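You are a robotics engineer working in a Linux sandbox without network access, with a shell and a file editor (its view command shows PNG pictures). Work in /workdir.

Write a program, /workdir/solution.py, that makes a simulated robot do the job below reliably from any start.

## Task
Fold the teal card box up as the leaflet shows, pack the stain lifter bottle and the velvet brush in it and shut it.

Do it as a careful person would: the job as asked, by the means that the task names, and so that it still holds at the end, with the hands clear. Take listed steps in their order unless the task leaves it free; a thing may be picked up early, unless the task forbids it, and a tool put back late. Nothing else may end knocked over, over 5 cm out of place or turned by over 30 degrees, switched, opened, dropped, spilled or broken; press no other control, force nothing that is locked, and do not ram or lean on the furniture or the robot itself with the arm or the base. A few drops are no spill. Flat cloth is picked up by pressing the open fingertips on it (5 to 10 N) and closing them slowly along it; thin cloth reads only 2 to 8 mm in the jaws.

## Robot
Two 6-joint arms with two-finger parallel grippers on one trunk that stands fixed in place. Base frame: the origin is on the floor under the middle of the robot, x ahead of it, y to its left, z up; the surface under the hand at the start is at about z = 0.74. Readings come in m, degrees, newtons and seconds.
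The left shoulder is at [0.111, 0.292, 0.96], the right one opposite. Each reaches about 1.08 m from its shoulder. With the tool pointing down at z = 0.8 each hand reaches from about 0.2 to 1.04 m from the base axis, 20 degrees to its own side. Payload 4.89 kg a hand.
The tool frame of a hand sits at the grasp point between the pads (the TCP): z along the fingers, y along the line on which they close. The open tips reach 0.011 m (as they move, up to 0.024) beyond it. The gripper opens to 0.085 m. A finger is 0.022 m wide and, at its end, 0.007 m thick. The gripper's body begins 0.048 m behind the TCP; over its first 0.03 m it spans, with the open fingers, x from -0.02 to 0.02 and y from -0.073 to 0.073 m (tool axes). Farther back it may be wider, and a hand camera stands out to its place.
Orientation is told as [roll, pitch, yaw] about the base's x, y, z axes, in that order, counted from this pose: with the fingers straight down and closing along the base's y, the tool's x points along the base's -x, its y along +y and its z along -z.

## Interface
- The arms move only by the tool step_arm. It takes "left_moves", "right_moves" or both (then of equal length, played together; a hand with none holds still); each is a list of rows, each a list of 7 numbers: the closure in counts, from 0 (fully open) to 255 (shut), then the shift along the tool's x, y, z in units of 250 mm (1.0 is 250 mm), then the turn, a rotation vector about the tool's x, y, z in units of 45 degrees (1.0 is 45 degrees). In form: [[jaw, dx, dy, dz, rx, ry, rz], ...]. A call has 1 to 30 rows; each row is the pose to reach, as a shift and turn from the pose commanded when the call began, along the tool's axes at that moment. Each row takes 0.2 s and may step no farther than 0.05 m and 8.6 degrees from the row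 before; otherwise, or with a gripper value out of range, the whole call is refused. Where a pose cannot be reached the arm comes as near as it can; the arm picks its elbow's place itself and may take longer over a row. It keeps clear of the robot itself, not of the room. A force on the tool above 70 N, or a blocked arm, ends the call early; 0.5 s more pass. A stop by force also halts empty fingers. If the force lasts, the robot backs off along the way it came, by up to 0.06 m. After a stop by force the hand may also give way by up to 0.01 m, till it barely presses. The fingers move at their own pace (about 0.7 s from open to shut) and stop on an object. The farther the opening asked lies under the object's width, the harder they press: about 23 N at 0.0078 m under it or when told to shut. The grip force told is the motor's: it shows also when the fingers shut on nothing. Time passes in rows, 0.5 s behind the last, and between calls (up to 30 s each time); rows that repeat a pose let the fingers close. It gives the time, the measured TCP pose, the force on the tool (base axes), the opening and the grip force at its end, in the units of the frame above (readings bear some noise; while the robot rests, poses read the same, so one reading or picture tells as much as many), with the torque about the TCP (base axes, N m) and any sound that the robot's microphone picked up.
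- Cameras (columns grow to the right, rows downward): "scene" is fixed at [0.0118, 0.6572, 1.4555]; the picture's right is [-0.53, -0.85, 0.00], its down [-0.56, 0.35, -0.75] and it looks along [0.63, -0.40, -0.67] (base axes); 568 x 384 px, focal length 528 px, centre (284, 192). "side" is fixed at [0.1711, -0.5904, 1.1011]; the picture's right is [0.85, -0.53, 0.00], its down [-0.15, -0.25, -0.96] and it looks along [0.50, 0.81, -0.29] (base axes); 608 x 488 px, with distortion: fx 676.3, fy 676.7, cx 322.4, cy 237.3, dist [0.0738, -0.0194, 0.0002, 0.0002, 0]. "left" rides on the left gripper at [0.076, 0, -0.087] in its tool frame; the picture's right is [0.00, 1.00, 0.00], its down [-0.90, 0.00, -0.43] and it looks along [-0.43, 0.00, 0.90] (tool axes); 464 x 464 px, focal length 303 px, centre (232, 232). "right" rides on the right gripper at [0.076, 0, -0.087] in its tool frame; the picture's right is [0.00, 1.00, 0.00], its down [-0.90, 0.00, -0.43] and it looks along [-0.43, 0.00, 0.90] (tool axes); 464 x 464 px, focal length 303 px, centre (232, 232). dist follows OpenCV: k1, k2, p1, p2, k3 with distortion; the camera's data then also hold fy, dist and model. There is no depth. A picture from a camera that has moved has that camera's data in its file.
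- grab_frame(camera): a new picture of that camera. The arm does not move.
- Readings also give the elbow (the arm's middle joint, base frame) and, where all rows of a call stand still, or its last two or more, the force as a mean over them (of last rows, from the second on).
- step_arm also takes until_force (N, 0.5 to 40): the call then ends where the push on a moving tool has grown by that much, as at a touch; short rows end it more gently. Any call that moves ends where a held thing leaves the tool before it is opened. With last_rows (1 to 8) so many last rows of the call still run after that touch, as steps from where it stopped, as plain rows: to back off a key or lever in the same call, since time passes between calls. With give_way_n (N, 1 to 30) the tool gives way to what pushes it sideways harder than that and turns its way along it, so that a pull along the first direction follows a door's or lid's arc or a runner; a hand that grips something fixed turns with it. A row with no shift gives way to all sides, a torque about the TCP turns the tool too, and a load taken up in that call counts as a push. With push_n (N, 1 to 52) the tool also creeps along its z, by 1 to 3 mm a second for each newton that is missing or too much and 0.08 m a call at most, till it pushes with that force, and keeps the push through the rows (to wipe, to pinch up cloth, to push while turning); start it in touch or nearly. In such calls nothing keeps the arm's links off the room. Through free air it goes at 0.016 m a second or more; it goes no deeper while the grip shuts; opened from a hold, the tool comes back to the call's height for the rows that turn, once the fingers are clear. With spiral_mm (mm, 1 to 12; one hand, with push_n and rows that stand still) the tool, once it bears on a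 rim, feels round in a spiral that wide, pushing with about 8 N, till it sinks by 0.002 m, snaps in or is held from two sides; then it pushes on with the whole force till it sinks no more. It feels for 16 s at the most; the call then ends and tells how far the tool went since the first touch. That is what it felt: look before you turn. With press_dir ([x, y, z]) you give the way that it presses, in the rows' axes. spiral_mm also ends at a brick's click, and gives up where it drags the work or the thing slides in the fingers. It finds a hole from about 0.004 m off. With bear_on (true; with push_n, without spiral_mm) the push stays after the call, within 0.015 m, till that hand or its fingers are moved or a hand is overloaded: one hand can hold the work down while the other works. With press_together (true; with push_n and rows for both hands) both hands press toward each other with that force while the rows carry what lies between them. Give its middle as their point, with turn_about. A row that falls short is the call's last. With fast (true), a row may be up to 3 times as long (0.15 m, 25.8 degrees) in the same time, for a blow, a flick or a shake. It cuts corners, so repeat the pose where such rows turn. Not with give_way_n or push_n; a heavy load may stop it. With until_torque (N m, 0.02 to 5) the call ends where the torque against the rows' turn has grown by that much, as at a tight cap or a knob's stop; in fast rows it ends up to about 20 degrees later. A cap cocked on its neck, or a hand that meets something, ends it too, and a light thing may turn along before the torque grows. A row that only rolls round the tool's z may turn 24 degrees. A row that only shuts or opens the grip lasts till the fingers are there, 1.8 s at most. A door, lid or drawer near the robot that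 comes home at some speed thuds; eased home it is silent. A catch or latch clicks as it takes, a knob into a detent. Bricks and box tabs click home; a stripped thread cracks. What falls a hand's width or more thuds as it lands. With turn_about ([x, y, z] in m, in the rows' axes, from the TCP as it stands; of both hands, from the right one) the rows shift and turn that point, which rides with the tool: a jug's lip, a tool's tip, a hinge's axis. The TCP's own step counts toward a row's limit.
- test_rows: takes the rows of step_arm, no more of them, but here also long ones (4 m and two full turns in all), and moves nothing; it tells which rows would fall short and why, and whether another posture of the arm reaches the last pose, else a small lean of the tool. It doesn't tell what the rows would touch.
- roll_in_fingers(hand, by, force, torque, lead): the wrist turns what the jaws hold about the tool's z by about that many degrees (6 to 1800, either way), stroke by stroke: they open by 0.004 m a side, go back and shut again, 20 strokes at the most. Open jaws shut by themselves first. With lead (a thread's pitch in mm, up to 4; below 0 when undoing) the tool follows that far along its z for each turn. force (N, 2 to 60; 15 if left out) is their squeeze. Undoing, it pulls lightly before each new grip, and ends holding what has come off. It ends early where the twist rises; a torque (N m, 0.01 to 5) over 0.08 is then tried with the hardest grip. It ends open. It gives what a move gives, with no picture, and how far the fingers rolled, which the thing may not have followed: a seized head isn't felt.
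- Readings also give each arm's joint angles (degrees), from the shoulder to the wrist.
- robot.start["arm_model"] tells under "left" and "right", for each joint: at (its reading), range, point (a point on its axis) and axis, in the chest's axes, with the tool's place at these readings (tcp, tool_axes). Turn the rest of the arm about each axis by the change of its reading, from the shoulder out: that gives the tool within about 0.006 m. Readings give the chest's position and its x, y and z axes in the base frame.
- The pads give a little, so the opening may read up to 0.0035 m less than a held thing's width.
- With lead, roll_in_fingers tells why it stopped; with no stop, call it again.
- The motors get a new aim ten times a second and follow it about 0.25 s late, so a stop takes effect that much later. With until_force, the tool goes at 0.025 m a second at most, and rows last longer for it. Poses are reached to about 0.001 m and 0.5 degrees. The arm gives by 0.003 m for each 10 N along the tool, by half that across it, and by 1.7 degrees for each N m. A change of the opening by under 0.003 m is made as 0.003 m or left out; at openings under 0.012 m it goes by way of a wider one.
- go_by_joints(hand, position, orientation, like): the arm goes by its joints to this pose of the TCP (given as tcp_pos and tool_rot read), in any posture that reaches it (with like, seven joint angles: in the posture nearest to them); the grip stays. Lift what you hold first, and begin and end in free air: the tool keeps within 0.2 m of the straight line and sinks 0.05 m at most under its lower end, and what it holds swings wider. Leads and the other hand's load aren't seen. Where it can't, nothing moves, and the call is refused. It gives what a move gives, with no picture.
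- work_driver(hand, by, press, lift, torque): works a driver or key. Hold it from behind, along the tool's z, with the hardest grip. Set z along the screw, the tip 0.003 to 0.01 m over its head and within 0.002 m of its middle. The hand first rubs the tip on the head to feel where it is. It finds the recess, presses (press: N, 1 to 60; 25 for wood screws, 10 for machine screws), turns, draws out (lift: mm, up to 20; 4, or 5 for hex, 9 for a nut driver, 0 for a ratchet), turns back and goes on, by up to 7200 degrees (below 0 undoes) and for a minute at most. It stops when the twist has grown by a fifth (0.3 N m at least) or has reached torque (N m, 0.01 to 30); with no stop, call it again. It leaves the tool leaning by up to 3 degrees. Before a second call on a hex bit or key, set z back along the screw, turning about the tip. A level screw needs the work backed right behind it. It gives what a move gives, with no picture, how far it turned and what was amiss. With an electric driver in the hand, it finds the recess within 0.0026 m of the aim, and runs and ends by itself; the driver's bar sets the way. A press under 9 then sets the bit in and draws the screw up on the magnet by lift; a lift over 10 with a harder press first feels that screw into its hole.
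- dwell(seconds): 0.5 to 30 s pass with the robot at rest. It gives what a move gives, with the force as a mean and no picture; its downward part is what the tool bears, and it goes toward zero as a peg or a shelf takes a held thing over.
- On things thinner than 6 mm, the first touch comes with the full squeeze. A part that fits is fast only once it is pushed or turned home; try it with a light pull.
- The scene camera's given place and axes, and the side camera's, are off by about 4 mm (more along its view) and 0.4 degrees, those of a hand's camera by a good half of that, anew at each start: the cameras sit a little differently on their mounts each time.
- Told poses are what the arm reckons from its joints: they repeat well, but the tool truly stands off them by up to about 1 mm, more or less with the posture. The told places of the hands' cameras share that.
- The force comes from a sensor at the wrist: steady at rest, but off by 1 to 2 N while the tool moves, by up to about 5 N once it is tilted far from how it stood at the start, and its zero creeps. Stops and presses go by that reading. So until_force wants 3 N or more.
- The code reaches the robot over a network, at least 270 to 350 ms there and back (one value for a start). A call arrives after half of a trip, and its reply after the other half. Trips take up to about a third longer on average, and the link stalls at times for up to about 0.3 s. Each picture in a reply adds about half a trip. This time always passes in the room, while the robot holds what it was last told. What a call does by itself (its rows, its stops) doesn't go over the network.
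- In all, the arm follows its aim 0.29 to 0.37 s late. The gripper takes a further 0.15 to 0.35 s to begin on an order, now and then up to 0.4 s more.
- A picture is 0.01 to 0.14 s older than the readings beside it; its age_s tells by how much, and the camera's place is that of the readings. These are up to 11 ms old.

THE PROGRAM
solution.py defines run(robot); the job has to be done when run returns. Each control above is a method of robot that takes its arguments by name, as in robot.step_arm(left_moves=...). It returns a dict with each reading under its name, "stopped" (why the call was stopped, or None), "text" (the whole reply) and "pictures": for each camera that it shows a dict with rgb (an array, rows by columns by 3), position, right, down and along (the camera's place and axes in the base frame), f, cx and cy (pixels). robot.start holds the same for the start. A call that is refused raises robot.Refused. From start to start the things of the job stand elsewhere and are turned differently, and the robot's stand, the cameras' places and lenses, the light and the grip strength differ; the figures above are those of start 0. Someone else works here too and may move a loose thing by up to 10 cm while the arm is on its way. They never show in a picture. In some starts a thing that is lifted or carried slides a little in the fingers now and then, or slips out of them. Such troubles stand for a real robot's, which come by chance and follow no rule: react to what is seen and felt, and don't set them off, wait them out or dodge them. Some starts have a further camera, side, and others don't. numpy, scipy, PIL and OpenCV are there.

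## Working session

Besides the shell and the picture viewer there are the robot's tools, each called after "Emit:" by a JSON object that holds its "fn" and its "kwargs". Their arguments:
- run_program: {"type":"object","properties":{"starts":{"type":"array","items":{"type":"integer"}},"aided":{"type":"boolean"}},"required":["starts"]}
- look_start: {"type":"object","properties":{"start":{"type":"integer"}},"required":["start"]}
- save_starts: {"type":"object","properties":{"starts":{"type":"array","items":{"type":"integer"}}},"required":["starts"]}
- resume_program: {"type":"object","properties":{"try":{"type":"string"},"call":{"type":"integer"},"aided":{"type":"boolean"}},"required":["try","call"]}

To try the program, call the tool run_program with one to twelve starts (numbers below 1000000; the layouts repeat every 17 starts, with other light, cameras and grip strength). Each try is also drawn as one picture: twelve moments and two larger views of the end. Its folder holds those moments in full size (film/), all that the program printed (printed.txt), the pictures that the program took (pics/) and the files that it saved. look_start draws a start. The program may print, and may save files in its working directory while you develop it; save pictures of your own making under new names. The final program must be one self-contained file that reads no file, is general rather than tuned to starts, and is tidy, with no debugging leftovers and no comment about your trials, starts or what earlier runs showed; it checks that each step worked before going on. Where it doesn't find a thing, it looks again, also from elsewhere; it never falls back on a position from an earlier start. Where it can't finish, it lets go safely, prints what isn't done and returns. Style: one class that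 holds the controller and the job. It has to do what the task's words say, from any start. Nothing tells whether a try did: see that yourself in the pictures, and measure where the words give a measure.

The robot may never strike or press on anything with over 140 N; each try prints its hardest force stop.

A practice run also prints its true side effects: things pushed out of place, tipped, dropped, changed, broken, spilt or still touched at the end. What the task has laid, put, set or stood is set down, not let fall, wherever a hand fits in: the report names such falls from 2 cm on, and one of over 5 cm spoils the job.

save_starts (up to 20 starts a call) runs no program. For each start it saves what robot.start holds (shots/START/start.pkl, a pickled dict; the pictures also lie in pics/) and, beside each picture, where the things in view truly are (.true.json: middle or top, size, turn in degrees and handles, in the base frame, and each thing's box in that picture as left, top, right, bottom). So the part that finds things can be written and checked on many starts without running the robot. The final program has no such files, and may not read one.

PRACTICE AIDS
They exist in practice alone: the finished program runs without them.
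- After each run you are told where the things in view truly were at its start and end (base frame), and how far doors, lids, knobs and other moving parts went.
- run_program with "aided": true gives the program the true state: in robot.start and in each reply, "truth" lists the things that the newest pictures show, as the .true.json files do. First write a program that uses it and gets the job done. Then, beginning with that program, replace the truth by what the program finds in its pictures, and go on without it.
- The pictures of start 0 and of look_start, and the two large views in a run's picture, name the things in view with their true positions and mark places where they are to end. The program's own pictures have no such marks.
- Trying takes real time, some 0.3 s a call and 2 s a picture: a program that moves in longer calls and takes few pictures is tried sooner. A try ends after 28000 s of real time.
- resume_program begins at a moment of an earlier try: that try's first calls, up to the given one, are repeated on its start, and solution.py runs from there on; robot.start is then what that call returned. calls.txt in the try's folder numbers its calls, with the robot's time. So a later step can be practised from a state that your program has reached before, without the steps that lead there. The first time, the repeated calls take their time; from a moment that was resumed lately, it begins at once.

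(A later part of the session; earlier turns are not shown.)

```bash
cd /workdir && cat $(dev/L)/log.txt | cut -c1-140 | grep -E "^==|^!!|brush" | head -32
```

```text
spot brush [730.  -17.5] 153.3 0.99 [-2.   1.5] 0.3
   372.3 B [124.9 366.4  17.9] f[ 0.1  0.2 -0.5] g38   brush@[732. -19. 767.] y-27.0 t0  
   374.9 B [ 10.  337.7  67.3] f[-0.4 -0.2 -0.5] g38   brush@[618.  13. 816.] y-2.0 t0  
   378.8 B [ 10.2 337.8   2.1] f[-0.3  0.4  0.5] g38   brush@[618.  13. 751.] y-2.0 t0  stopped in row 2 (right hand): the force on the tool
== 6 turn in the back ears 383.4 before: [(505, 353.1), (693, 357.9)]
== 7 raise the back wall 442.0 before: [(614, 423.3), (679, 391.3)]
== 8 fold the lid's wings and flap 486.0 before: [(520, 444.3), (681, 451.0)]
!! something lies under the fingers
== 8 fold the lid's wings and flap 624.5 before: [(655, 554.8), (678, 488.2)]
spot brush [616.7  14.8] -1.5 1.0 [-1.3  1.8] 0.5
spot brush [616.2  14.7] -1.6 0.99 [-1.8  1.7] 0.4
   670.0 B [  9.6 331.7  17.8] f[-0.1 -0.3 -0.8] g38   brush@[618.  14. 766.] y-1.0 t0  
   673.1 B [ 14.1 396.6 197.9] f[-0.3 -0.4 -0.8] g38   brush@[621. -51. 946.] y0.0 t0  
   682.2 B [ 15.  395.8   2.6] f[0.  0.5 1.5] g38   brush@[622. -50. 751.] y0.0 t0  stopped in row 5 (right hand): the force on the tool cha
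== 9 set the tray back on its floor 758.0 before: [(534, 714.3), (685, 756.1)]
== 10 pack the bottle 796.4 before: [(511, 760.3), (708, 790.1)]
== 11 pack the brush 847.6 before: [(635, 805.0), (705, 799.1)]
spot brush [620.1 -48.6] 0.4 1.0 [-1.9  1.4] 0.4
   870.9 B [ 14.2 392.   20.2] f[ 0.4  0.7 -1.4] g38   brush@[622. -49. 767.] y0.0 t0  
   879.5 B [-34.2   3.   75.3] f[-0.2  1.3 -0.9] g38   brush@[582. 342. 822.] y88.0 t0  
   883.5 B [-34.6   2.2   7.5] f[-0.9  1.3  3.1] g38   brush@[581. 343. 754.] y89.0 t0  
spot brush [579.3 342.3] 88.7 1.0 [-1.7 -0.7] -0.3
== 12 shut the lid 895.6 before: [(511, 847.6), (772, 888.1)]
```

```bash
cd /workdir && wc -l src/*.py && cat src/0_head.py src/1_class.py src/2_motion.py
```

```text
   93 src/0_head.py
   65 src/1_class.py
  125 src/2_motion.py
  179 src/3_vision.py
  103 src/4_room.py
  287 src/5_prepare.py
  313 src/6_fold.py
    4 src/9_tail.py
 1169 total
"""Fold a roll-end card box, pack a bottle and a brush in it and shut it.

Lengths are in mm, angles in degrees and forces in N. The box frame has its origin on the table under the
middle of the box's floor, y toward the lid and x away from the robot (the blank is symmetric in x).
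"""
import re
from itertools import product

import cv2
import numpy as np
from scipy.ndimage import binary_opening, distance_transform_edt, label, map_coordinates
from scipy.spatial.transform import Rotation

HANDS = ("left", "right")
X, Y, Z = np.eye(3)
OPEN = 85.3  # the widest gap of the fingers
SPAN = 795  # the most that upper arm and forearm are asked to span


def vec(*parts):
    return np.array(parts, float)


def sin(angle):
    return np.sin(np.radians(angle))


def cos(angle):
    return np.cos(np.radians(angle))


def turn(axis, angle):
    """Rotation matrix about a unit axis."""
    cross = np.array([[0, -axis[2], axis[1]], [axis[2], 0, -axis[0]], [-axis[1], axis[0], 0]])
    return np.eye(3) + sin(angle) * cross + (1 - cos(angle)) * cross @ cross


def tool(yaw=0.0, lean=0.0):
    """Tool axes. Yaw 0 has the camera toward -x, 90 toward -y; a positive lean tips the wrist toward +y."""
    return turn(X, -lean) @ turn(Z, yaw) @ np.diag([-1.0, 1.0, -1.0])


def tip(x=0.0, y=0.0, gap=9.7):
    """A point on the end of the fingers in tool axes; they reach farther as they close."""
    return vec(x, y, np.sqrt(57.5 ** 2 - (gap / 2 - 5.6) ** 2) - 33)


def both_sides(*half):
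    """A symmetric outline from its corners at x > 0."""
    return [*half, *[(-x, y) for x, y in half[::-1]]]


# The flat blank. Each panel: its parent, a point of its crease, the way out from the crease, its outline.
PANELS = {
    "floor": (None, (0, 0), Y, both_sides((91.4, -79.1), (91.4, 79.1))),
    "front wall": ("floor", (0, -79.1), -Y, both_sides((91.4, -127.2), (91.4, -79.1))),
    "wall top": ("front wall", (0, -127.2), -Y, both_sides((88.4, -133.9), (88.8, -127.2))),
    "inner wall": ("wall top", (0, -133.9), -Y, both_sides(
        (33, -179.7), (36, -183.3), (65, -183.3), (68, -179.7), (86, -179.7), (88.4, -133.9))),
    "back wall": ("floor", (0, 79.1), Y, both_sides((91.4, 79.1), (91.4, 127))),
    "lid": ("back wall", (0, 127), Y, both_sides((87, 127), (87, 275.1))),
    "flap": ("lid", (0, 275.1), Y, both_sides((82, 275.1), (70, 313.8))),
}
SIDES = {"near": -1, "far": 1}
for which, sign in SIDES.items():
    for part, (parent, crease, way, corners) in {
        "side": ("floor", (91.4, 0), X, [(91.4, -75.7), (139.4, -75.7), (139.4, 75.7), (91.4, 75.7)]),
        "front ear": (which + " side", (0, -75.7), -Y,
                      [(94.5, -135.4), (128, -135.4), (137.5, -115), (137.5, -75.7), (94.5, -75.7)]),
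        "back ear": (which + " side", (0, 75.7), Y, [(94.5, 75.7), (137.5, 75.7), (137.5, 110.5), (127.5, 130), (94.5, 130)]),
        "wing": ("lid", (87, 0), X, [(87, 133), (100, 138), (112, 150), (126.7, 176), (126.7, 251.5), (87, 267.4)]),
    }.items():
        PANELS[f"{which} {part}"] = (parent, (sign * crease[0], crease[1]), way * [sign, 1, 1],
                                     [(sign * x, y) for x, y in corners[::sign]])
CARD = 3.0
TABLE = 740.0
# The box's place and crease angles; "rocked" is 1 while the lid lies on the table and the tray stands up instead.
FLAT = {"x": 0.0, "y": 0.0, "z": TABLE, "yaw": 0.0, "rocked": 0, **dict.fromkeys(PANELS, 0.0)}
# The ways in which the front wall's three panels come to rest: raised, creased at the top, and rolled in.
ROLL = [dict(zip(("front wall", "wall top", "inner wall"), angles)) for angles in ((45, 7, 19), (53, 55, 35), (90, 90, 90))]
# The same for the lid once it has been pushed over: shut, and sprung back.
LID = [dict(zip(("back wall", "lid", "flap"), angles)) for angles in ((88, 93, 87), (88, 78, 85), (70, 55, 70), (50, 50, 70))]

# What the blank and the fingertips sweep while folding, and where a fingertip needs the table under it.
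ZONE = both_sides((25, -213), (95, -188), (150, -132), (170, -25), (170, 5), (150, 130), (158, 185), (158, 230),
                  (130, 255), (75, 318), (25, 347))
FOOTHOLDS = [(-152, -10), (-140, 205), (0, -194), (0, 327)]

# The things to pack: length, width and height of the outline that shows, yellowness against the table,
# and the score from which a match is believed.
ITEMS = {"bottle": (97, 44, 12, (-1, -0.17), 0.65), "brush": (109, 38, 21, (-0.17, 0.1), 0.86)}
CELL = 2.0
ROOM = np.stack(np.mgrid[340:1000:CELL, -340:940:CELL], -1)  # x and y of the cells of a top view


class BoxPacker:
    """Controller and job. self.state holds the box's place, its crease angles and the cameras' errors."""

    def __init__(self, robot):
        self.robot, self.reply = robot, robot.start
        self.shoulder = {hand: 1000 * (vec(*robot.start["chest position"]) + robot.start["arm_model"][hand]["point"][0])
                         for hand in HANDS}
        self.aim = {hand: self.measured(hand) for hand in HANDS}
        self.opening = dict.fromkeys(HANDS, OPEN)
        self.state = dict(FLAT)
        self.mirror, self.fore, self.aft = 1, "right", "left"
        self.tint, self.bare, self.edge, self.workplace = {}, None, None, None
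        self.items, self.routes, self.slipped, self.held = {}, {}, set(), None
        self.heard, self.troubled = "", False

    def steps_of_job(self):
        return [
            ("find the blank, the bottle and the brush", self.survey),
            ("lay the blank where the hands have room", self.make_room),
            ("fold up the sides", self.fold_sides),
            ("turn in the front ears", self.fold_front_ears),
            ("raise the front wall", self.raise_front_wall),
            ("roll the inner wall over till it clicks", self.roll_inner_wall),
            ("turn in the back ears", self.fold_back_ears),
            ("raise the back wall", self.raise_back_wall),
            ("fold the lid's wings and flap", self.fold_lid),
            ("set the tray back on its floor", self.set_upright),
            ("pack the bottle", lambda: self.pack("bottle")),
            ("pack the brush", lambda: self.pack("brush")),
            ("shut the lid", self.shut),
        ]

    def run(self):
        """Every step checks its own result and may be begun again; each gets four tries."""
        steps = self.steps_of_job()
        for number, (words, step) in enumerate(steps):
            for _ in range(4):
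                try:
                    step()
                    break
                except (RuntimeError, self.robot.Refused) as trouble:
                    print(f"Trying to {words}: {trouble}")
                    self.let_go()
            else:
                print("Not done: " + "; ".join(words for words, _ in steps[number:]))
                return
        print("The box is folded, packed and shut.")

    def let_go(self):
        """Set down what is carried, release the card and draw both hands up."""
        for hand in HANDS:
            try:
                self.aim[hand] = self.measured(hand)
                self.grip(hand, self.opening[hand])
                if self.held == hand and self.gap(hand) > 5:
                    place, axes = self.aim[hand]
                    self.play({hand: [(vec(*place[:2], self.state["z"] + 22), axes)]}, until_force=5)
                if self.opening[hand] == 0 and self.gap(hand) > 1.5:
                    self.grip(hand, self.gap(hand) + 12)
                self.withdraw(hand)
            except (RuntimeError, self.robot.Refused) as trouble:
                print(f"Letting go with the {hand} hand: {trouble}")
        self.held, self.troubled = None, True

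    # ------------------------------------------------------------------ arms

    def measured(self, hand):
        roll_pitch_yaw = Rotation.from_euler("xyz", self.reply[hand + "_tool_rot"], degrees=True)
        return 1000 * vec(*self.reply[hand + "_tcp_pos"]), roll_pitch_yaw.as_matrix() @ tool()

    def force(self, hand):
        return vec(*self.reply[hand + "_force"])

    def gap(self, hand):
        return 1000 * self.reply[hand + "_finger_gap"]

    def stretch(self, hand, tips, along):
        """How far the upper arm and forearm must span to put the fingertips there, pointing along."""
        side = np.sign(self.shoulder[hand][1])
        wrist = tips - 266 * along - self.shoulder[hand]
        bearing = np.arctan2(wrist[..., 1], wrist[..., 0]) + side * np.arcsin(133 / np.hypot(wrist[..., 0], wrist[..., 1]))
        across = np.stack([-np.sin(bearing), np.cos(bearing), 0 * bearing], -1)
        link = np.cross(along, across)
        return np.linalg.norm(wrist + 133 * side * across - 100 * link / np.linalg.norm(link, axis=-1, keepdims=True), axis=-1)

    @staticmethod
    def split(axes):
        """Tool axes as a lean (rotation vector) and a yaw; blending these keeps the wrist within its range."""
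        hinge = np.cross(-Z, axes[:, 2])
        lean = hinge / np.sinc(np.arccos(np.clip(-axes[2, 2], -1, 1)) / np.pi)
        upright = Rotation.from_rotvec(-lean).as_matrix() @ axes
        return np.r_[np.degrees(lean), np.degrees(np.arctan2(-upright[1, 0], -upright[0, 0]))]

    def rows(self, start, poses, pace):
        """Poses on straight lines from start through the given ones, at most pace mm and 8 degrees apart."""
        out = []
        for end in poses:
            a, b = self.split(start[1]), self.split(end[1])
            swing = np.linalg.norm(b[:3] - a[:3]) + abs(b[3] - a[3])
            count = int(max(1, np.ceil(np.linalg.norm(end[0] - start[0]) / pace), np.ceil(swing / 8)))
            for share in np.arange(1, count + 1) / count:
                mix = a + share * (b - a)
                axes = Rotation.from_rotvec(mix[:3], degrees=True).as_matrix() @ tool(mix[3])
                out.append((start[0] + share * (end[0] - start[0]), axes))
            start = end
        return out

    def play(self, tracks, pace=42, wait=0, free=False, **options):
        """Move one or both hands through poses in the base frame; returns whether until_force ended the move.

        wait adds seconds at the last pose. free says that the hands end in the air, where the measured
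        pose tells what was commanded.
        """
        rows = {hand: self.rows(self.aim[hand], poses, pace) for hand, poses in tracks.items()}
        count = max(map(len, rows.values())) + int(round(wait / 0.2))
        rows = {hand: poses + poses[-1:] * (count - len(poses)) for hand, poses in rows.items()}
        for first in range(0, count, 30):
            moves = {}
            for hand, poses in rows.items():
                place, axes = self.aim[hand]
                closure = float(np.clip(255 * (1 - self.opening[hand] / OPEN), 0, 255))
                moves[hand + "_moves"] = [
                    [closure, *(axes.T @ (p - place) / 250).tolist(),
                     *(Rotation.from_matrix(axes.T @ r).as_rotvec(degrees=True) / 45).tolist()]
                    for p, r in poses[first:first + 30]]
                self.aim[hand] = poses[first:first + 30][-1]
            self.reply = self.robot.step_arm(**moves, **options)
            self.heard += str(self.reply.get("heard") or "")
            short = re.search(r".*out of reach.*", self.reply["text"])
            if self.reply["stopped"] or short:
                self.aim = {hand: self.measured(hand) for hand in HANDS}
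                if short or "until_force" not in options:
                    raise RuntimeError(short.group(0) if short else self.reply["stopped"])
                return True
        if free:
            self.aim.update({hand: self.measured(hand) for hand in rows})
        return False

    def grip(self, hand, opening):
        self.opening[hand] = opening
        self.play({hand: [self.aim[hand]]}, wait=0.8)

    def withdraw(self, hand, height=110):
        """Draw a hand back along its fingers, then straight up, till its tips are at that height."""
        place, axes = self.aim[hand]
        short = self.state["z"] + height - (place + axes @ tip())[2]
        if short > 1:
            back = min(short, 25) * -axes[:, 2]
            self.play({hand: [(place + back, axes), (place + back + Z * (short - back[2]), axes)]}, free=True)

    def frame(self, state=None):
        """Origin and axes of the box frame; they are mirrored where that makes x point away from the robot."""
        state = state or self.state
        return vec(state["x"], state["y"], state["z"]), turn(Z, state["yaw"]) @ np.diag([self.mirror, 1, 1])

    def error(self, hand, kind, state=None):
        """How far a hand's "arm" stands off its told place, or its camera's "mount" or "tilt" off the told one."""
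        return vec(*[(state or self.state).get((hand, kind, i), 0) for i in range(3)])

    def pose(self, hand, place, axes, point=tip()):
        """The TCP pose that puts a point of the tool on a place in the base frame."""
        return place - axes @ point - self.error(hand, "arm"), axes

    def poses(self, hand, places, axes, point=tip(), state=None):
        """The same for places in the box frame; axes is one for all, or a list with one for each."""
        origin, basis = self.frame(state)
        flip = vec(1, self.mirror, 1)
        each = axes if isinstance(axes, list) else [axes] * len(places)
        return [self.pose(hand, origin + basis @ place, basis @ r * flip, point * flip) for place, r in zip(places, each)]

    def go(self, hand, places, axes, point=tip(), **options):
        return self.play({hand: self.poses(hand, places, axes, point)}, **options)

    def where(self, hand, point=tip()):
        """Where a point of the tool is, in the box frame."""
        origin, basis = self.frame()
        place, axes = self.measured(hand)
        return basis.T @ (place + axes @ (point * [1, self.mirror, 1]) + self.error(hand, "arm") - origin)

    def hover(self, hand, place, axes, point=tip(), opening=0):
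        """Take a hand over the box's walls to a place in the air."""
        rise = self.aim[hand][0] + Z * max(85 - self.where(hand)[2], 0), self.aim[hand][1]
        self.opening[hand] = opening
        self.play({hand: [rise, *self.poses(hand, [(*place[:2], max(place[2], 85))], axes, point)]}, free=True)
        if place[2] < 85:
            self.go(hand, [place], axes, point, pace=20, free=True)
            if np.linalg.norm(self.force(hand)) > 15:
                raise RuntimeError("something lies under the fingers")
```

```bash
cd /workdir && cat src/3_vision.py src/4_room.py
```

```text
    # ------------------------------------------------------------------ pictures

    def photo(self, hand):
        """A picture from a hand's camera. Its label is 1 on teal card, -1 on the room and 0 on the robot."""
        picture = self.robot.grab_frame(camera=hand)["pictures"][hand]
        view = {"hand": hand, "place": 1000 * vec(*picture["position"]), "f": picture["f"],
                "axes": np.array([picture["right"], picture["down"], picture["along"]], float),
                "centre": vec(picture["cx"], picture["cy"]) - 0.5, "rgb": picture["rgb"].astype(np.float32)}
        clear = np.ones(view["rgb"].shape[:2], np.uint8)
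        place, axes = self.measured(hand)
        half, end = self.gap(hand) / 2, tip(gap=max(self.gap(hand), 9.7))[2]
        finger = (12, half - 2, end), (12, half + 9, end), (14, half + 18, end - 40), (14, half - 2, end - 45)
        links = (10, half, end - 43), (10, half + 33, end - 43), (10, 74, -60), (18, half - 8, -62)
        palm = (16, 0, -48), (16, 40, -48), (30, 40, -70), (30, 0, -70)
        for part, side in product((finger, links, palm), (-1, 1)):
            corners = vec(*[(x * wide, side * y, z) for x in (-1, 1) for wide, y, z in part])
            cv2.fillConvexPoly(clear, cv2.convexHull(np.int32(self.project(view, corners @ axes.T + place))), 0)
        red, green, _ = cv2.split(cv2.GaussianBlur(view["rgb"], (0, 0), 0.8))
        card, room = green > 1.3 * red + 6, (green < 1.05 * red) & (red > 75)
        view.update(clear=clear.astype(np.float32), teal=green - red, label=(card.astype(np.float32) - room) * clear)
        return view

    def camera(self, view, state=None):
        """Place and axes of a view's camera, with the errors of its mount and arm taken out."""
        hand = view["hand"]
        axes = Rotation.from_rotvec(self.error(hand, "tilt", state), degrees=True).as_matrix() @ view["axes"]
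        return view["place"] + self.error(hand, "mount", state) @ view["axes"] + self.error(hand, "arm", state), axes

    def project(self, view, points, state=None):
        place, axes = self.camera(view, state)
        local = (points - place) @ axes.T
        return view["centre"] + view["f"] * local[..., :2] / np.maximum(local[..., 2:], 5)

    @staticmethod
    def sample(image, pixels):
        """An image's values at a two-dimensional array of pixels; 0 outside it."""
        return cv2.remap(image, pixels.astype(np.float32), None, cv2.INTER_LINEAR)

    # ------------------------------------------------------------------ finding the box

    def placed(self, state):
        """For each panel, the matrix and shift that take its flat points to the base frame."""
        origin, basis = self.frame(state)
        rock, pivot = turn(X, -state["rocked"] * state["back wall"]), vec(0, 79.1, CARD / 2)
        out = {None: (basis @ rock, origin + basis @ (pivot - rock @ pivot))}
        for name, (parent, crease, way, _) in PANELS.items():
            axes, shift = out[parent]
            fold, pivot = turn((way[1], -way[0], 0), state.get(name, 0)), vec(*crease, CARD / 2)
            out[name] = axes @ fold, shift + axes @ (pivot - fold @ pivot)
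        return out

    def faces(self, view, state):
        """For each panel, the corners (on the flat blank) and pixels of the face that the camera sees."""
        eye, placed, out = self.camera(view, state)[0], self.placed(state), {}
        for name, (*_, corners) in PANELS.items():
            axes, shift = placed[name]
            flat = np.c_[corners, np.full(len(corners), CARD * (axes[:, 2] @ (eye - shift) > CARD / 2))]
            out[name] = flat, self.project(view, flat @ axes.T + shift, state)
        return out

    def silhouette(self, view, state):
        mask = np.zeros(view["label"].shape, np.float32)
        for _, pixels in self.faces(view, state).values():
            cv2.fillPoly(mask, [np.round(8 * pixels).astype(np.int32)], 1, shift=3)
        return mask

    def agreement(self, views, state):
        """Teal pixels less pixels of the room that the box would cover."""
        return sum(float((self.silhouette(view, state) * view["label"]).sum()) for view in views)

    def search(self, views, reach, swing):
        """Shift and turn the box, as it is folded, to where it covers the most teal."""
        placed, points = self.placed(self.state), []
        grid = np.mgrid[-135:140:18, -178:314:18].reshape(2, -1).T
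        for name, (*_, corners) in PANELS.items():
            inside = [(*p, CARD) for p in grid.tolist() if cv2.pointPolygonTest(np.float32(corners), p, False) > 0]
            points += [placed[name][0] @ p + placed[name][1] for p in inside]
        for step, reach, swing in ((10, reach, swing), (3, 9, 4.5)):
            origin, best = self.frame()[0], (-np.inf,)
            shifts = np.mgrid[-reach:reach + 1:step, -reach:reach + 1:step, 0:1].reshape(3, -1).T
            for angle in np.arange(-swing, swing + 1, step / 2):
                turned = (points - origin) @ turn(Z, angle).T + origin
                score = sum(self.sample(view["label"], self.project(view, turned + shifts[:, None])).sum(1)
                            for view in views)
                if score.max() > best[0]:
                    best = score.max(), shifts[score.argmax()], angle, turned
            _, shift, angle, turned = best
            points = turned + shift
            self.state.update(x=origin[0] + shift[0], y=origin[1] + shift[1], yaw=self.state["yaw"] + angle)

    def scan(self, views, options):
        """Adopt the set of crease angles that agrees best with the pictures, leaning to the expected one."""
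        self.state.update(max(options, key=lambda angles: self.agreement(views, {**self.state, **angles})
                              - 6 * sum(abs(angle - self.state[name]) for name, angle in angles.items())))

    def edges(self, view, band):
        """Match points of the box's outline with teal edges at most band pixels away.

        Gives for each match its panel's number, its place on the flat blank, the outward normal in the
        picture and the edge's pixel; and the number of outline points that lay in clear view.
        """
        owners, points, normals = [], [], []
        for number, (flat, corners) in enumerate(self.faces(view, self.state).values()):
            sense = np.sign(cv2.contourArea(np.float32(corners), True))
            for a, b, along in zip(flat, np.roll(flat, -1, 0), np.roll(corners, -1, 0) - corners):
                count = int(min(np.linalg.norm(b - a) / 3, np.linalg.norm(along) / 5))
                owners += [number] * count
                points += list(np.linspace(a, b, count + 2)[1:-1])
                normals += [sense * vec(along[1], -along[0]) / (np.linalg.norm(along) + 1e-9)] * count
        owners, points, normals = np.array(owners), np.array(points), np.array(normals)
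        pixels = self.project(view, self.on_box(owners, points, self.state))
        offsets = np.arange(-band - 3, band + 3.1, 0.5)
        lines = pixels[:, None] + offsets[:, None] * normals[:, None]
        covered, kind = self.sample(self.silhouette(view, self.state), lines), self.sample(view["label"], lines)
        usable = ((covered[:, (offsets > 2) & (offsets < 6)].max(1) < 0.5) & (covered[:, offsets == -3][:, 0] > 0.5)
                  & (self.sample(view["clear"], lines)[:, abs(offsets) < 5].min(1) > 0.9))
        teal = self.sample(view["teal"], lines)
        drop = (teal[:, 5:-7] - teal[:, 7:-5]) * (kind[:, :-12] > 0.5) * (kind[:, 12:] < -0.5)
        inner = offsets[6:-6]
        peak = np.argmax(drop * (1 - 0.3 * abs(inner) / band), 1)
        height = drop[np.arange(len(drop)), peak]
        weight = np.maximum(drop - 0.5 * height[:, None], 0) * (abs(inner - inner[peak][:, None]) < 2.1)
        found = usable & (height > 3.5)
        targets = pixels[found] + ((weight @ inner)[found] / weight.sum(1)[found])[:, None] * normals[found]
        telling = (abs(kind[:, abs(offsets) == 4]) > 0.5).all(1)
        return owners[found], points[found], normals[found], targets, int((found | usable & telling).sum())

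    def on_box(self, owners, points, state):
        """Points of the flat blank, each with its panel's number, in the base frame."""
        axes, shifts = map(np.array, zip(*map(self.placed(state).get, PANELS)))
        return np.einsum("nij,nj->ni", axes[owners], points) + shifts[owners]

    def fit(self, views, spread, bands=(14, 9, 5, 3, 3)):
        """Fit the entries of the state named in spread (each with its likely error) to the teal edges.

        Returns for each view how many points of the outline lie on an edge, and how many are in clear view.
        """
        keys, scale = list(spread), vec(*spread.values())
        prior = values = vec(*[self.state.get(key, 0) for key in keys])

        def misses(matches, trial):
            state = {**self.state, **dict(zip(keys, trial))}
            return np.concatenate([((self.project(view, self.on_box(owners, points, state), state) - targets) * normals).sum(1)
                                   for view, (owners, points, normals, targets, _) in zip(views, matches)])

        for band in bands:
            matches = [self.edges(view, band) for view in views]
            miss, step = misses(matches, values), np.zeros(len(keys))
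            slope = np.stack([(misses(matches, values + 0.01 * unit) - miss) / 0.01 for unit in np.eye(len(keys))], 1)
            for _ in range(6):
                weight = 0.3 / (1 + ((miss + slope @ step) / (band / 2.5)) ** 2) ** 2
                step = -np.linalg.solve(slope.T @ (weight[:, None] * slope) + np.diag(scale ** -2.0),
                                        slope.T @ (weight * miss) + (values - prior) / scale ** 2)
            values = values + step
            self.state.update(zip(keys, values))
        close = np.split(abs(miss + slope @ step) < 2.5, np.cumsum([len(match[0]) for match in matches]))
        return np.array([(hits.sum(), match[4]) for hits, match in zip(close, matches)])

    def locate(self, *doubtful, hands=HANDS, options=({},)):
        """Bring the box's place and angles up to date from new pictures, and return those.

        The doubtful creases may be at any angle; options are sets of angles of which one holds.
        """
        views, before = [self.photo(hand) for hand in hands], dict(self.state)
        ways = [before["rocked"], 1 - before["rocked"]] if before["back wall"] > 5 else [before["rocked"]]
        for (reach, swing), rocked in product(((0, 0), (20, 5), (130, 40)), ways):
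            self.state = {**before, "rocked": rocked}
            if reach:
                self.search(views, reach, swing)
            self.scan(views, options)
            for name in doubtful:
                self.scan(views, [{name: angle} for angle in (self.state[name], *range(0, 131, 5))])
            spread = {name: 10 if name in doubtful else 4 for name in PANELS if name in doubtful or self.state[name] != 0}
            hits, seen = self.fit(views, {"x": 6, "y": 6, "yaw": 2, **spread}).sum(0)
            if hits > max(0.7 * seen, 30):
                return views
        self.state = before
        raise RuntimeError("the box doesn't look as expected")

    # ------------------------------------------------------------------ the table and the things on it

    def footprint(self, corners, state=None):
        """An outline in the box frame as x and y in the base frame."""
        origin, basis = self.frame(state)
        return origin[:2] + np.array(corners, float) @ basis[:2, :2].T

    @staticmethod
    def cells(*outlines, grow=0):
        """The cells of ROOM that lie within grow of any of the outlines."""
        inside = np.zeros(ROOM.shape[:2], np.uint8)
        for outline in outlines:
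            cv2.fillPoly(inside, [np.round((outline - ROOM[0, 0]) / CELL)[:, ::-1].astype(np.int32)], 1)
        return CELL * distance_transform_edt(inside == 0) <= grow

    def from_above(self, view, height):
        """A view on a level plane over ROOM: its colours, their yellowness against the table's, a weight."""
        points = np.dstack([ROOM, np.full(ROOM.shape[:2], self.state["z"] + height)])
        pixels, sight = self.project(view, points), points - view["place"]
        seen = self.sample(cv2.erode(view["clear"], np.ones((7, 7)), borderValue=0), pixels) > 0.99
        colours = self.sample(view["rgb"], pixels) + 5
        yellow = 1 - colours[..., 2] / colours[..., 1] - self.tint.get(view["hand"], 0)
        return colours, yellow, seen * (300 * abs(sight[..., 2]) / (sight ** 2).sum(-1)) ** 3

    def map_table(self, views):
        """Learn the table's tint in each camera, its front and right edges, and the cells that are free."""
        blank = self.cells(*[self.footprint(panel[3]) for panel in PANELS.values()], grow=6)
        rim = ~blank & self.cells(self.footprint(both_sides((139, -180), (139, 314))), grow=60)
        self.tint, above = {}, []
        for view in views:
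            colours, yellow, weight = self.from_above(view, 0)
            red, green, _ = cv2.split(colours)
            warm = (green < 1.05 * red) & (green > 0.62 * red) & (red > 80)
            above.append((view["hand"], yellow, warm, weight * np.where(green > 240, 0.02, 1)))
        for hand in HANDS:
            self.tint[hand] = np.median(np.concatenate(
                [yellow[rim & warm & (weight > 0.05)] for seer, yellow, warm, weight in above if seer == hand]))
        votes = sum(weight * np.where(warm & (yellow > self.tint[hand] - 0.13), 2, -1)
                    for hand, yellow, warm, weight in above)
        bare = binary_opening((cv2.GaussianBlur(votes, (0, 0), 1.5) > 0) | blank, iterations=3)
        parts = label(bare)[0]
        self.bare = parts == np.bincount(parts[blank & bare]).argmax()
        wood = self.bare & ~blank
        self.edge = vec(np.median(ROOM[wood.argmax(0), 0, 0][wood.any(0)]), np.median(ROOM[0, wood.argmax(1), 1][wood.any(1)]))
        self.bare &= (ROOM > self.edge).all(-1)

    def spot(self, name, views, allowed, strict):
        """The best match for an item's outline among the allowed cells: its middle, its heading and a score.

        strict (0 to 1) is the share of the score that goes by the faintest of the four sides.
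        """
        length, width, height, tints, _ = ITEMS[name]
        slopes, tint, alike, total = 0, 0, 0, 1e-3
        for view in views:
            colours, yellow, weight = self.from_above(view, height)
            yellow = np.where(colours[..., 1] > 1.3 * colours[..., 0], 0.15, yellow)
            level = -yellow / 0.03 if name == "bottle" else np.log(colours.sum(-1)) / 0.025
            slopes = slopes + weight * np.array(np.gradient(cv2.GaussianBlur(level, (0, 0), 1.2)))
            alike = alike + weight * (yellow > tints[0]) * (yellow < tints[1])
            tint, total = tint + weight * yellow, total + weight
        slopes, tint, alike = np.float32(slopes / total), tint / total, cv2.blur(np.float32(alike / total), (11, 11))

        def mean_along(image, middle, way, span, count):
            points = middle + np.linspace(-span, span, count)[:, None] / 2 * way
            return np.mean([np.roll(image, shift, (0, 1)) for shift in np.int32(np.round(-points / CELL))], 0)

        def match(heading):
            along, across = vec(cos(heading), sin(heading)), vec(-sin(heading), cos(heading))
            sides = []
            for normal, depth, way, span in ((along, length, across, width - 22), (across, width, along, length - 26)):
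                rise = np.tanh(np.tensordot(np.float32(normal), slopes, 1))
                sides += [-side * mean_along(rise, side * normal * depth / 2, way, span, span // 7 + 1) for side in (-1, 1)]
            body = np.minimum(mean_along(alike, 0, along, length - 40, 4) / 0.9, 1)
            return ((1 - strict) * np.mean(sides, 0) + strict * np.min(sides, 0)) * body * allowed

        rough = max(range(0, 180, 6), key=lambda angle: match(angle).max())
        angles = rough + np.arange(-9, 9.1, 1.5)
        scores = np.array([match(angle) for angle in angles])
        near = np.linalg.norm(ROOM - ROOM[np.unravel_index(scores.argmax(), scores.shape)[1:]], axis=-1) < 12
        weights = np.maximum(scores[:, near] - 0.8 * scores.max(), 1e-9)
        middle, heading = np.average(ROOM[near], 0, weights.sum(0)), np.average(angles, weights=weights.sum(1))
        if name == "bottle":
            along = vec(cos(heading), sin(heading))
            ahead, behind = (np.average(tint, weights=1e-9 + (np.linalg.norm(ROOM - middle - end * along, axis=-1) < 9))
                             for end in (58, -58))
            middle = middle + 10 * along * (1 if ahead > behind else -1)
        return middle, heading, scores.max()

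    def streak(self, name, views, allowed):
        """Middle and heading of a tumbled item: the bottle shows as a pale streak, the brush's bristles as a dark one."""
        votes = 0
        for view in views:
            colours, yellow, weight = self.from_above(view, 25)
            red, green, _ = cv2.split(colours)
            alike = (abs(yellow) > 0.2) & (red > 110) if name == "bottle" else red < 90
            votes = votes + weight * np.where(alike & (green < 1.15 * red), 3, -1)
        parts, count = label((cv2.GaussianBlur(votes, (0, 0), 1.5) > 0) & allowed)
        for number in sorted(range(1, count + 1), key=lambda number: -(parts == number).sum()):
            middle, (length, width), heading = cv2.minAreaRect(np.float32(ROOM[parts == number]))
            if 60 < max(length, width) < 140 and min(length, width) < 60:
                return vec(*middle), heading + 90 * (width > length)
        return None
```

```bash
cd /workdir && cat src/5_prepare.py src/9_tail.py; cat dev/b.py
```

```text
    def find(self, name, views, near=None, leeway=0):
        """Note where an item lies, if the views show it; a fainter match will do near where it is expected."""
        searches = [(distance_transform_edt(distance_transform_edt(~self.bare) < 25) > 22, 0.5, ITEMS[name][4] - leeway)]
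        if near is not None:
            searches.append((np.linalg.norm(ROOM - near, axis=-1) < 24, 0, 0.66))
        self.items.pop(name, None)
        for allowed, strict, least in searches:
            middle, heading, score = self.spot(name, views, allowed, strict)
            if score > least:
                self.items[name] = middle, heading
                return True
        return False

    def look_over(self, shift=(0, 0)):
        """Pictures from high over the table, with the fingers open and shut so that they hide different parts."""
        for hand in HANDS:
            self.withdraw(hand, 250)
        views = []
        for opening in (OPEN, 0):
            self.opening = dict.fromkeys(HANDS, opening)
            self.play({hand: [(vec(550 + shift[0], y + shift[1], TABLE + 320), tool())]
                       for hand, y in zip(HANDS, (580, 20))}, wait=0.6, free=True)
            views += [self.photo(hand) for hand in HANDS]
        return views

    def look_for(self, name):
        """Search the table for an item, gathering pictures from more and more places."""
        views = []
        for shift, leeway in (((0, 0), 0), ((60, -110), 0.03), ((30, 110), 0.08), ((-70, 0), 0.15)):
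            views += self.look_over(shift)
            if self.find(name, views, leeway=leeway):
                return
        place = name in self.routes and self.streak(name, views, self.cells(self.routes[name], grow=150) & self.bare)
        if not place:
            raise RuntimeError(f"the {name} isn't to be seen")
        self.items[name] = place

    # ------------------------------------------------------------------ getting ready

    def survey(self):
        """Find the blank, calibrate both cameras on it, feel the table's height and map what lies about."""
        for shift in ((0, 0), (0, -150), (0, 150)):
            views = self.look_over(shift)
            plane = np.dstack([ROOM, np.full(ROOM.shape[:2], TABLE)])
            parts = label(sum(self.sample(view["label"], self.project(view, plane)) for view in views) > 0.5)[0]
            largest = parts == np.argmax(np.r_[0, np.bincount(parts.ravel())[1:]])
            if parts.any() and largest.sum() * CELL ** 2 > 50000:
                break
        else:
            raise RuntimeError("the blank isn't to be seen")
        middle = ROOM[largest].mean(0)
        self.state = {**FLAT, "x": middle[0], "y": middle[1]}
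        self.search(views, 110, 180)
        self.mirror = 1 if cos(self.state["yaw"]) > 0 else -1
        self.aft, self.fore = HANDS[::self.mirror]
        for yaw in (-90, 90):
            self.play({hand: [(vec(min(middle[0], 620), middle[1] + side * 175, TABLE + 200), tool(yaw))]
                       for hand, side in zip(HANDS, (1, -1))}, free=True)
            views += [self.photo(hand) for hand in HANDS]
        spread = {"x": 10, "y": 10, "yaw": 5}
        for hand in HANDS:
            spread.update({(hand, kind, i): size for kind, size in (("mount", 3), ("tilt", 0.25)) for i in range(3)})
            spread.update({(hand, "arm", i): 1 for i in range(2)})
        rough = dict(self.state)
        if any(hits < 0.75 * seen - 10 for hits, seen in self.fit(views, {**spread, "z": 15})):
            raise RuntimeError("the pictures of the blank don't agree")
        heights = {hand: self.feel_table(hand) for hand in HANDS}
        self.state = {**rough, "z": np.mean(list(heights.values()))}
        self.state.update({(hand, "arm", 2): self.state["z"] - height for hand, height in heights.items()})
        self.fit(views, spread)
        self.map_table(views)
        origin = self.frame()[0]
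        self.look_with_both()
        if np.linalg.norm(self.frame()[0] - origin) > 10:
            raise RuntimeError("the blank has moved")
        for name in ITEMS:
            if not self.find(name, views):
                self.look_for(name)

    def own_end(self, hand):
        """Where along the blank a hand presses on it: on the last flat panel at its own end."""
        return 290 if hand == self.aft else -157 if self.state["inner wall"] < 8 else -10

    def feel_table(self, hand):
        """The table's height as this arm tells it."""
        y = self.own_end(hand)
        self.hover(hand, (0, y, 18), tool())
        if not self.go(hand, [(0, y, -12)], tool(), pace=2.5, until_force=4):
            raise RuntimeError("the table isn't where it was seen")
        self.go(hand, [self.where(hand) - 2.5 * Z], tool(), wait=0.4)
        height = self.state["z"] + self.where(hand)[2] - 2.3
        self.go(hand, [(0, y, 150)], tool(), free=True)
        return height

    def outline(self, middle, heading, length=118, width=44):
        """Corners of a rectangle on the table."""
        return middle + np.array(both_sides((length / 2, -width / 2), (length / 2, width / 2))) @ turn(Z, heading)[:2, :2].T

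    def clearance(self, taken):
        """A function that gives the distance of base points from the cells taken, below 0 among them."""
        field = CELL * (distance_transform_edt(~taken) - distance_transform_edt(taken))
        return lambda points: map_coordinates(field, np.moveaxis((points - ROOM[0, 0]) / CELL, -1, 0), order=1, mode="nearest")

    def standing(self):
        """The cells of things that must stay where they are."""
        loose = self.cells(*[self.outline(*place) for place in self.items.values()], grow=14)
        return binary_opening(~self.bare & ~loose & (ROOM > self.edge + 12).all(-1), iterations=6)

    def plan(self):
        """The nearest place for the blank that leaves both arms reach and room; it stays if that is nearly as good."""
        now = vec(self.state["x"], self.state["y"], (self.state["yaw"] + 90) % 180 - 90)
        options = np.vstack([now, np.mgrid[540:721:6, -240:241:10, -15:16:3].reshape(3, -1).T + (0, now[1], 0)])
        along = self.mirror * np.stack([-sin(options[:, 2]), cos(options[:, 2])], 1)
        out = np.stack([cos(options[:, 2]), sin(options[:, 2])], 1)

        def spots(points):
            points = np.array(points, float)
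            return options[:, None, :2] + points[:, :1] * out[:, None] + points[:, 1:2] * along[:, None]

        def excess(hand, x, y, z, lean=0):
            tips = np.c_[spots([(x, y)])[:, 0], np.full(len(options), self.state["z"] + z)]
            return np.maximum(self.stretch(hand, tips, np.c_[-sin(lean) * along, np.full(len(options), -cos(lean))]) - SPAN, 0)

        rim = np.concatenate([np.linspace(a, b, 4) for a, b in zip(ZONE, np.roll(ZONE, 1, 0))])
        room = self.clearance(self.standing())(spots(rim)).min(1)
        footing = (spots(FOOTHOLDS) - self.edge).min((1, 2))
        cost = 0.03 * np.linalg.norm(options[:, :2] - now[:2], axis=1) + 0.1 * abs(options[:, 2] - now[2])
        cost[1:] += 2.5
        cost += 0.2 * abs(options[:, 2]) + 3 * np.maximum(abs(options[:, 2]) - 15, 0)
        cost += sum(0.3 * np.maximum(22 - margin, 0) + 4 * np.maximum(6 - margin, 0) for margin in (room, footing))
        cost += 3 * (excess(self.fore, 157, -10, 85) + excess(self.fore, 0, 165, 85, -25) + excess(self.aft, 0, -85, 15, 35)
                     + excess(self.aft, 0, 2, 200, 30) + excess(self.aft, -87, 160, 130, 10)
                     + np.minimum(excess(self.fore, 145, 200, 85), excess(self.aft, 136, 118, 85)))
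        for place in self.items.values():
            margin = self.clearance(self.cells(self.outline(*place)))(spots(rim)).min(1)
            offset = place[0] - options[:, :2]
            within = (abs((offset * out).sum(1)) < 140) & (abs((offset * along).sum(1) - 65) < 250)
            cost += np.where(within | (margin < 8), 22, 0.2 * np.maximum(20 - margin, 0))
        x, y, yaw = options[cost.argmin()]
        return {**self.state, "x": x, "y": y, "yaw": self.state["yaw"] + yaw - now[2]}

    def between(self, goal, share):
        return {**self.state, **{key: self.state[key] + share * (goal[key] - self.state[key]) for key in ("x", "y", "yaw")}}

    def make_room(self):
        """Put aside what lies in the way and drag the blank to its working place with a finger of each hand."""
        def move(heights, state=None, **options):
            self.play({hand: self.poses(hand, [(0, self.own_end(hand), z) for z in heights], tool(), state=state)
                       for hand in HANDS}, **options)

        self.look_with_both()
        for _ in range(10):
            goal = self.plan()
            blank = [self.footprint(panel[3], self.between(goal, share))
                     for panel in PANELS.values() for share in np.linspace(0, 1, 6)]
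            self.clear(self.cells(self.footprint(ZONE, goal), *blank))
            distance = np.linalg.norm(self.footprint(ZONE, goal) - self.footprint(ZONE), axis=1).max()
            if distance < 3:
                self.workplace = self.frame()[0]
                return
            move([85, 14], free=True)
            move([-2], pace=5)
            aim = self.between(goal, min(1.25 * distance + 3, 150) / distance)
            for share in np.linspace(0, 1, 4)[1:]:
                move([-2], self.between(aim, share), pace=9)
            move([170], aim, free=True)
            self.state = self.between(aim, 0.65)
            self.locate()
        raise RuntimeError("the blank doesn't come to its place")

    def clear(self, needed):
        """Put aside the items that lie on the cells needed."""
        for name, place in list(self.items.items()):
            if (needed & self.cells(self.outline(*place), grow=2)).any():
                self.put_aside(name, needed)
                self.look_with_both()

    def put_aside(self, name, needed):
        """Lay an item on the nearest free part of the table."""
        middle, heading = self.items[name]
        hand = self.carrier(middle)
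        others = self.cells(*[self.outline(*place) for other, place in self.items.items() if other != name])
        room, apart = self.clearance(self.standing() | others), self.clearance(needed)
        options = ROOM[::5, ::5].reshape(-1, 2)
        tips = np.c_[options, np.full(len(options), self.state["z"] + 130)]
        base = 0.03 * np.linalg.norm(options - middle, axis=1) + np.maximum(self.stretch(hand, tips, -Z) - SPAN + 20, 0)
        best = (np.inf,)
        for way in range(0, 180, 15):
            ends = self.outline((0, 0), way)
            body = options[:, None] + np.concatenate([ends, (ends + np.roll(ends, 1, 0)) / 2])
            fingers = options[:, None] + self.outline((0, 0), way, 30, 110)
            cost = base + 0.02 * abs((way - heading + 90) % 180 - 90)
            for margin, wanted in ((room(body).min(1), 25), (room(fingers).min(1), 20), (apart(body).min(1), 20),
                                   ((body - self.edge).min((1, 2)) + 10, 25)):
                cost = cost + 0.3 * np.maximum(wanted - margin, 0) + 3 * np.maximum(6 - margin, 0)
            best = min(best, (cost.min(), cost.argmin(), way))
        self.carry(name, hand, options[best[1]], best[2], 0, [200 if self.state["rocked"] else 70])
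        self.items[name] = options[best[1]], best[2]

    # ------------------------------------------------------------------ carrying the items

    def carrier(self, *places):
        """The hand that reaches these places best without going far onto the other's side."""
        tips = np.c_[places, np.full(len(places), self.state["z"] + 100)]
        across = {"left": 120 - tips[:, 1].min(), "right": tips[:, 1].max() - 400}
        return min(HANDS, key=lambda hand: 3 * max(self.stretch(hand, tips, -Z).max() - SPAN + 30, 0) + across[hand])

    def stand_by(self, hand):
        """Take a hand out of the other's way."""
        self.withdraw(hand, 205)
        self.play({hand: [(vec(470, 680 if hand == "left" else -250, TABLE + 300), tool())]}, free=True)

    def grips(self, hand, middle, heading, target, way, height):
        """Tool axes for taking an item and for laying it down; a lean along the item adds reach."""
        best = (np.inf,)
        for lean in (0, -15, 15, -30, 30):
            for flip_taken, flip_laid in np.ndindex(2, 2):
                taken = tool(heading + 180 * flip_taken) @ turn(Y, lean)
                laid = tool(way + 180 * flip_laid) @ turn(Y, lean)
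                cost = 0.5 * abs(lean) + 20 * max(-taken[0, 2], 0)
                for place, axes, z in ((middle, taken, max(height, 130)), (target, laid, height)):
                    yaw = abs(self.split(axes)[3])
                    cost += 0.05 * yaw + 3 * max(yaw - 108, 0)
                    cost += 3 * max(self.stretch(hand, vec(*place, self.state["z"] + z), axes[:, 2]) - SPAN, 0)
                if cost < best[0]:
                    best = cost, taken, laid, tip(gap=40) + 11 * abs(np.tan(np.radians(lean))) * Z
        return best[1:]

    def carry(self, name, hand, target, way, floor, heights):
        """Take an item and lay it at target, heading way, on a floor of that height.

        heights are those of the fingertips at evenly spaced points of the way.
        """
        width, table = ITEMS[name][1], self.state["z"]
        spare = 28
        for _ in range(8):
            lost = name not in self.items
            if lost:
                self.look_for(name)
            self.stand_by(HANDS[hand == "left"])
            middle, heading = self.items[name]
            taken, laid, point = self.grips(hand, middle, heading, target, way, max(heights))

            def over(place, z, axes=taken):
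                return self.pose(hand, vec(*place, table + z), axes, point)

            self.opening[hand] = width + spare
            self.withdraw(hand, max(*heights, 130))
            self.play({hand: [over(middle, max(*heights, 130)), over(middle, 130)]}, free=True)
            if not self.find(name, [self.photo(hand)], middle):
                if not lost:
                    continue
                self.items[name] = middle, heading
            swing = (self.items[name][1] - heading + 90) % 180 - 90
            if np.linalg.norm(self.items[name][0] - middle) > 15 or abs(swing) > 10:
                continue
            middle, taken = self.items[name][0], turn(Z, swing) @ taken
            self.play({hand: [over(middle, 58, taken)]}, pace=25, free=True)
            if self.play({hand: [over(middle, 4, taken)]}, until_force=6) and spare > 12:
                spare = 12
                continue
            self.grip(hand, 0)
            if 10 < self.gap(hand) < width + 5:
                break
            spare = 28
            self.grip(hand, width + spare)
        else:
            raise RuntimeError(f"the {name} can't be taken")
        self.held = hand
        self.slipped.add(name)
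        self.routes[name] = np.array([middle, target])
        del self.items[name]
        shares = np.linspace(0, 1, max(len(heights), 2))
        blend = self.rows((vec(0, 0, 0), taken), [(vec(len(shares) * 20, 0, 0), laid)], 1)
        track = [over(middle + share * (target - middle), z, blend[int(share * (len(blend) - 1))][1])
                 for share, z in zip(shares, np.resize(heights, len(shares)))]
        self.play({hand: [(self.aim[hand][0] + 16 * Z, taken)]}, pace=8)
        self.play({hand: track}, pace=25, free=True)
        if self.gap(hand) > 5:
            self.play({hand: [over(target, floor + 3, laid)]}, until_force=6)
        if self.where(hand, point)[2] > floor + 16:
            raise RuntimeError(f"the {name} slipped out of the fingers or doesn't go down")
        self.grip(hand, width + 9)
        self.held = None
        self.slipped.discard(name)
        self.play({hand: [over(target, floor + 35, laid), over(target, 130, laid)]}, pace=20, free=True)


def run(robot):
    BoxPacker(robot).run()
#!/usr/bin/env python3
# b.py final | b.py [last=N] [strict=1] [from=RUN:STEP] [x=extra.py]
import sys,glob,pickle
src=lambda pat:''.join(open(f).read() for f in sorted(glob.glob('/workdir/src/'+pat)))
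if sys.argv[1:]==['final']: open('/workdir/solution.py','w').write(src('[0-9]_*.py')); sys.exit()
o=dict(a.split('=') for a in sys.argv[1:]); res=None
if 'from' in o:
    r,k=o['from'].split(':'); d=glob.glob(f'/workdir/runs/{r}*')[0]; t,res=pickle.load(open(d+'/marks.pkl','rb'))[int(k)]
    print(d,t,[l.strip() for l in open(d+'/calls.txt') if abs(float(l.split()[1])-t)<0.11])
s=src('[0-8]_*.py')+open('/workdir/dev/devtail.py').read()+f"RES={res!r}\nLAST={o.get('last',99)}\nSTRICT={o.get('strict',0)}\n"
if 'x' in o: s+=open('/workdir/dev/'+o['x']).read()
compile(s,'s','exec'); open('/workdir/solution.py','w').write(s)
```

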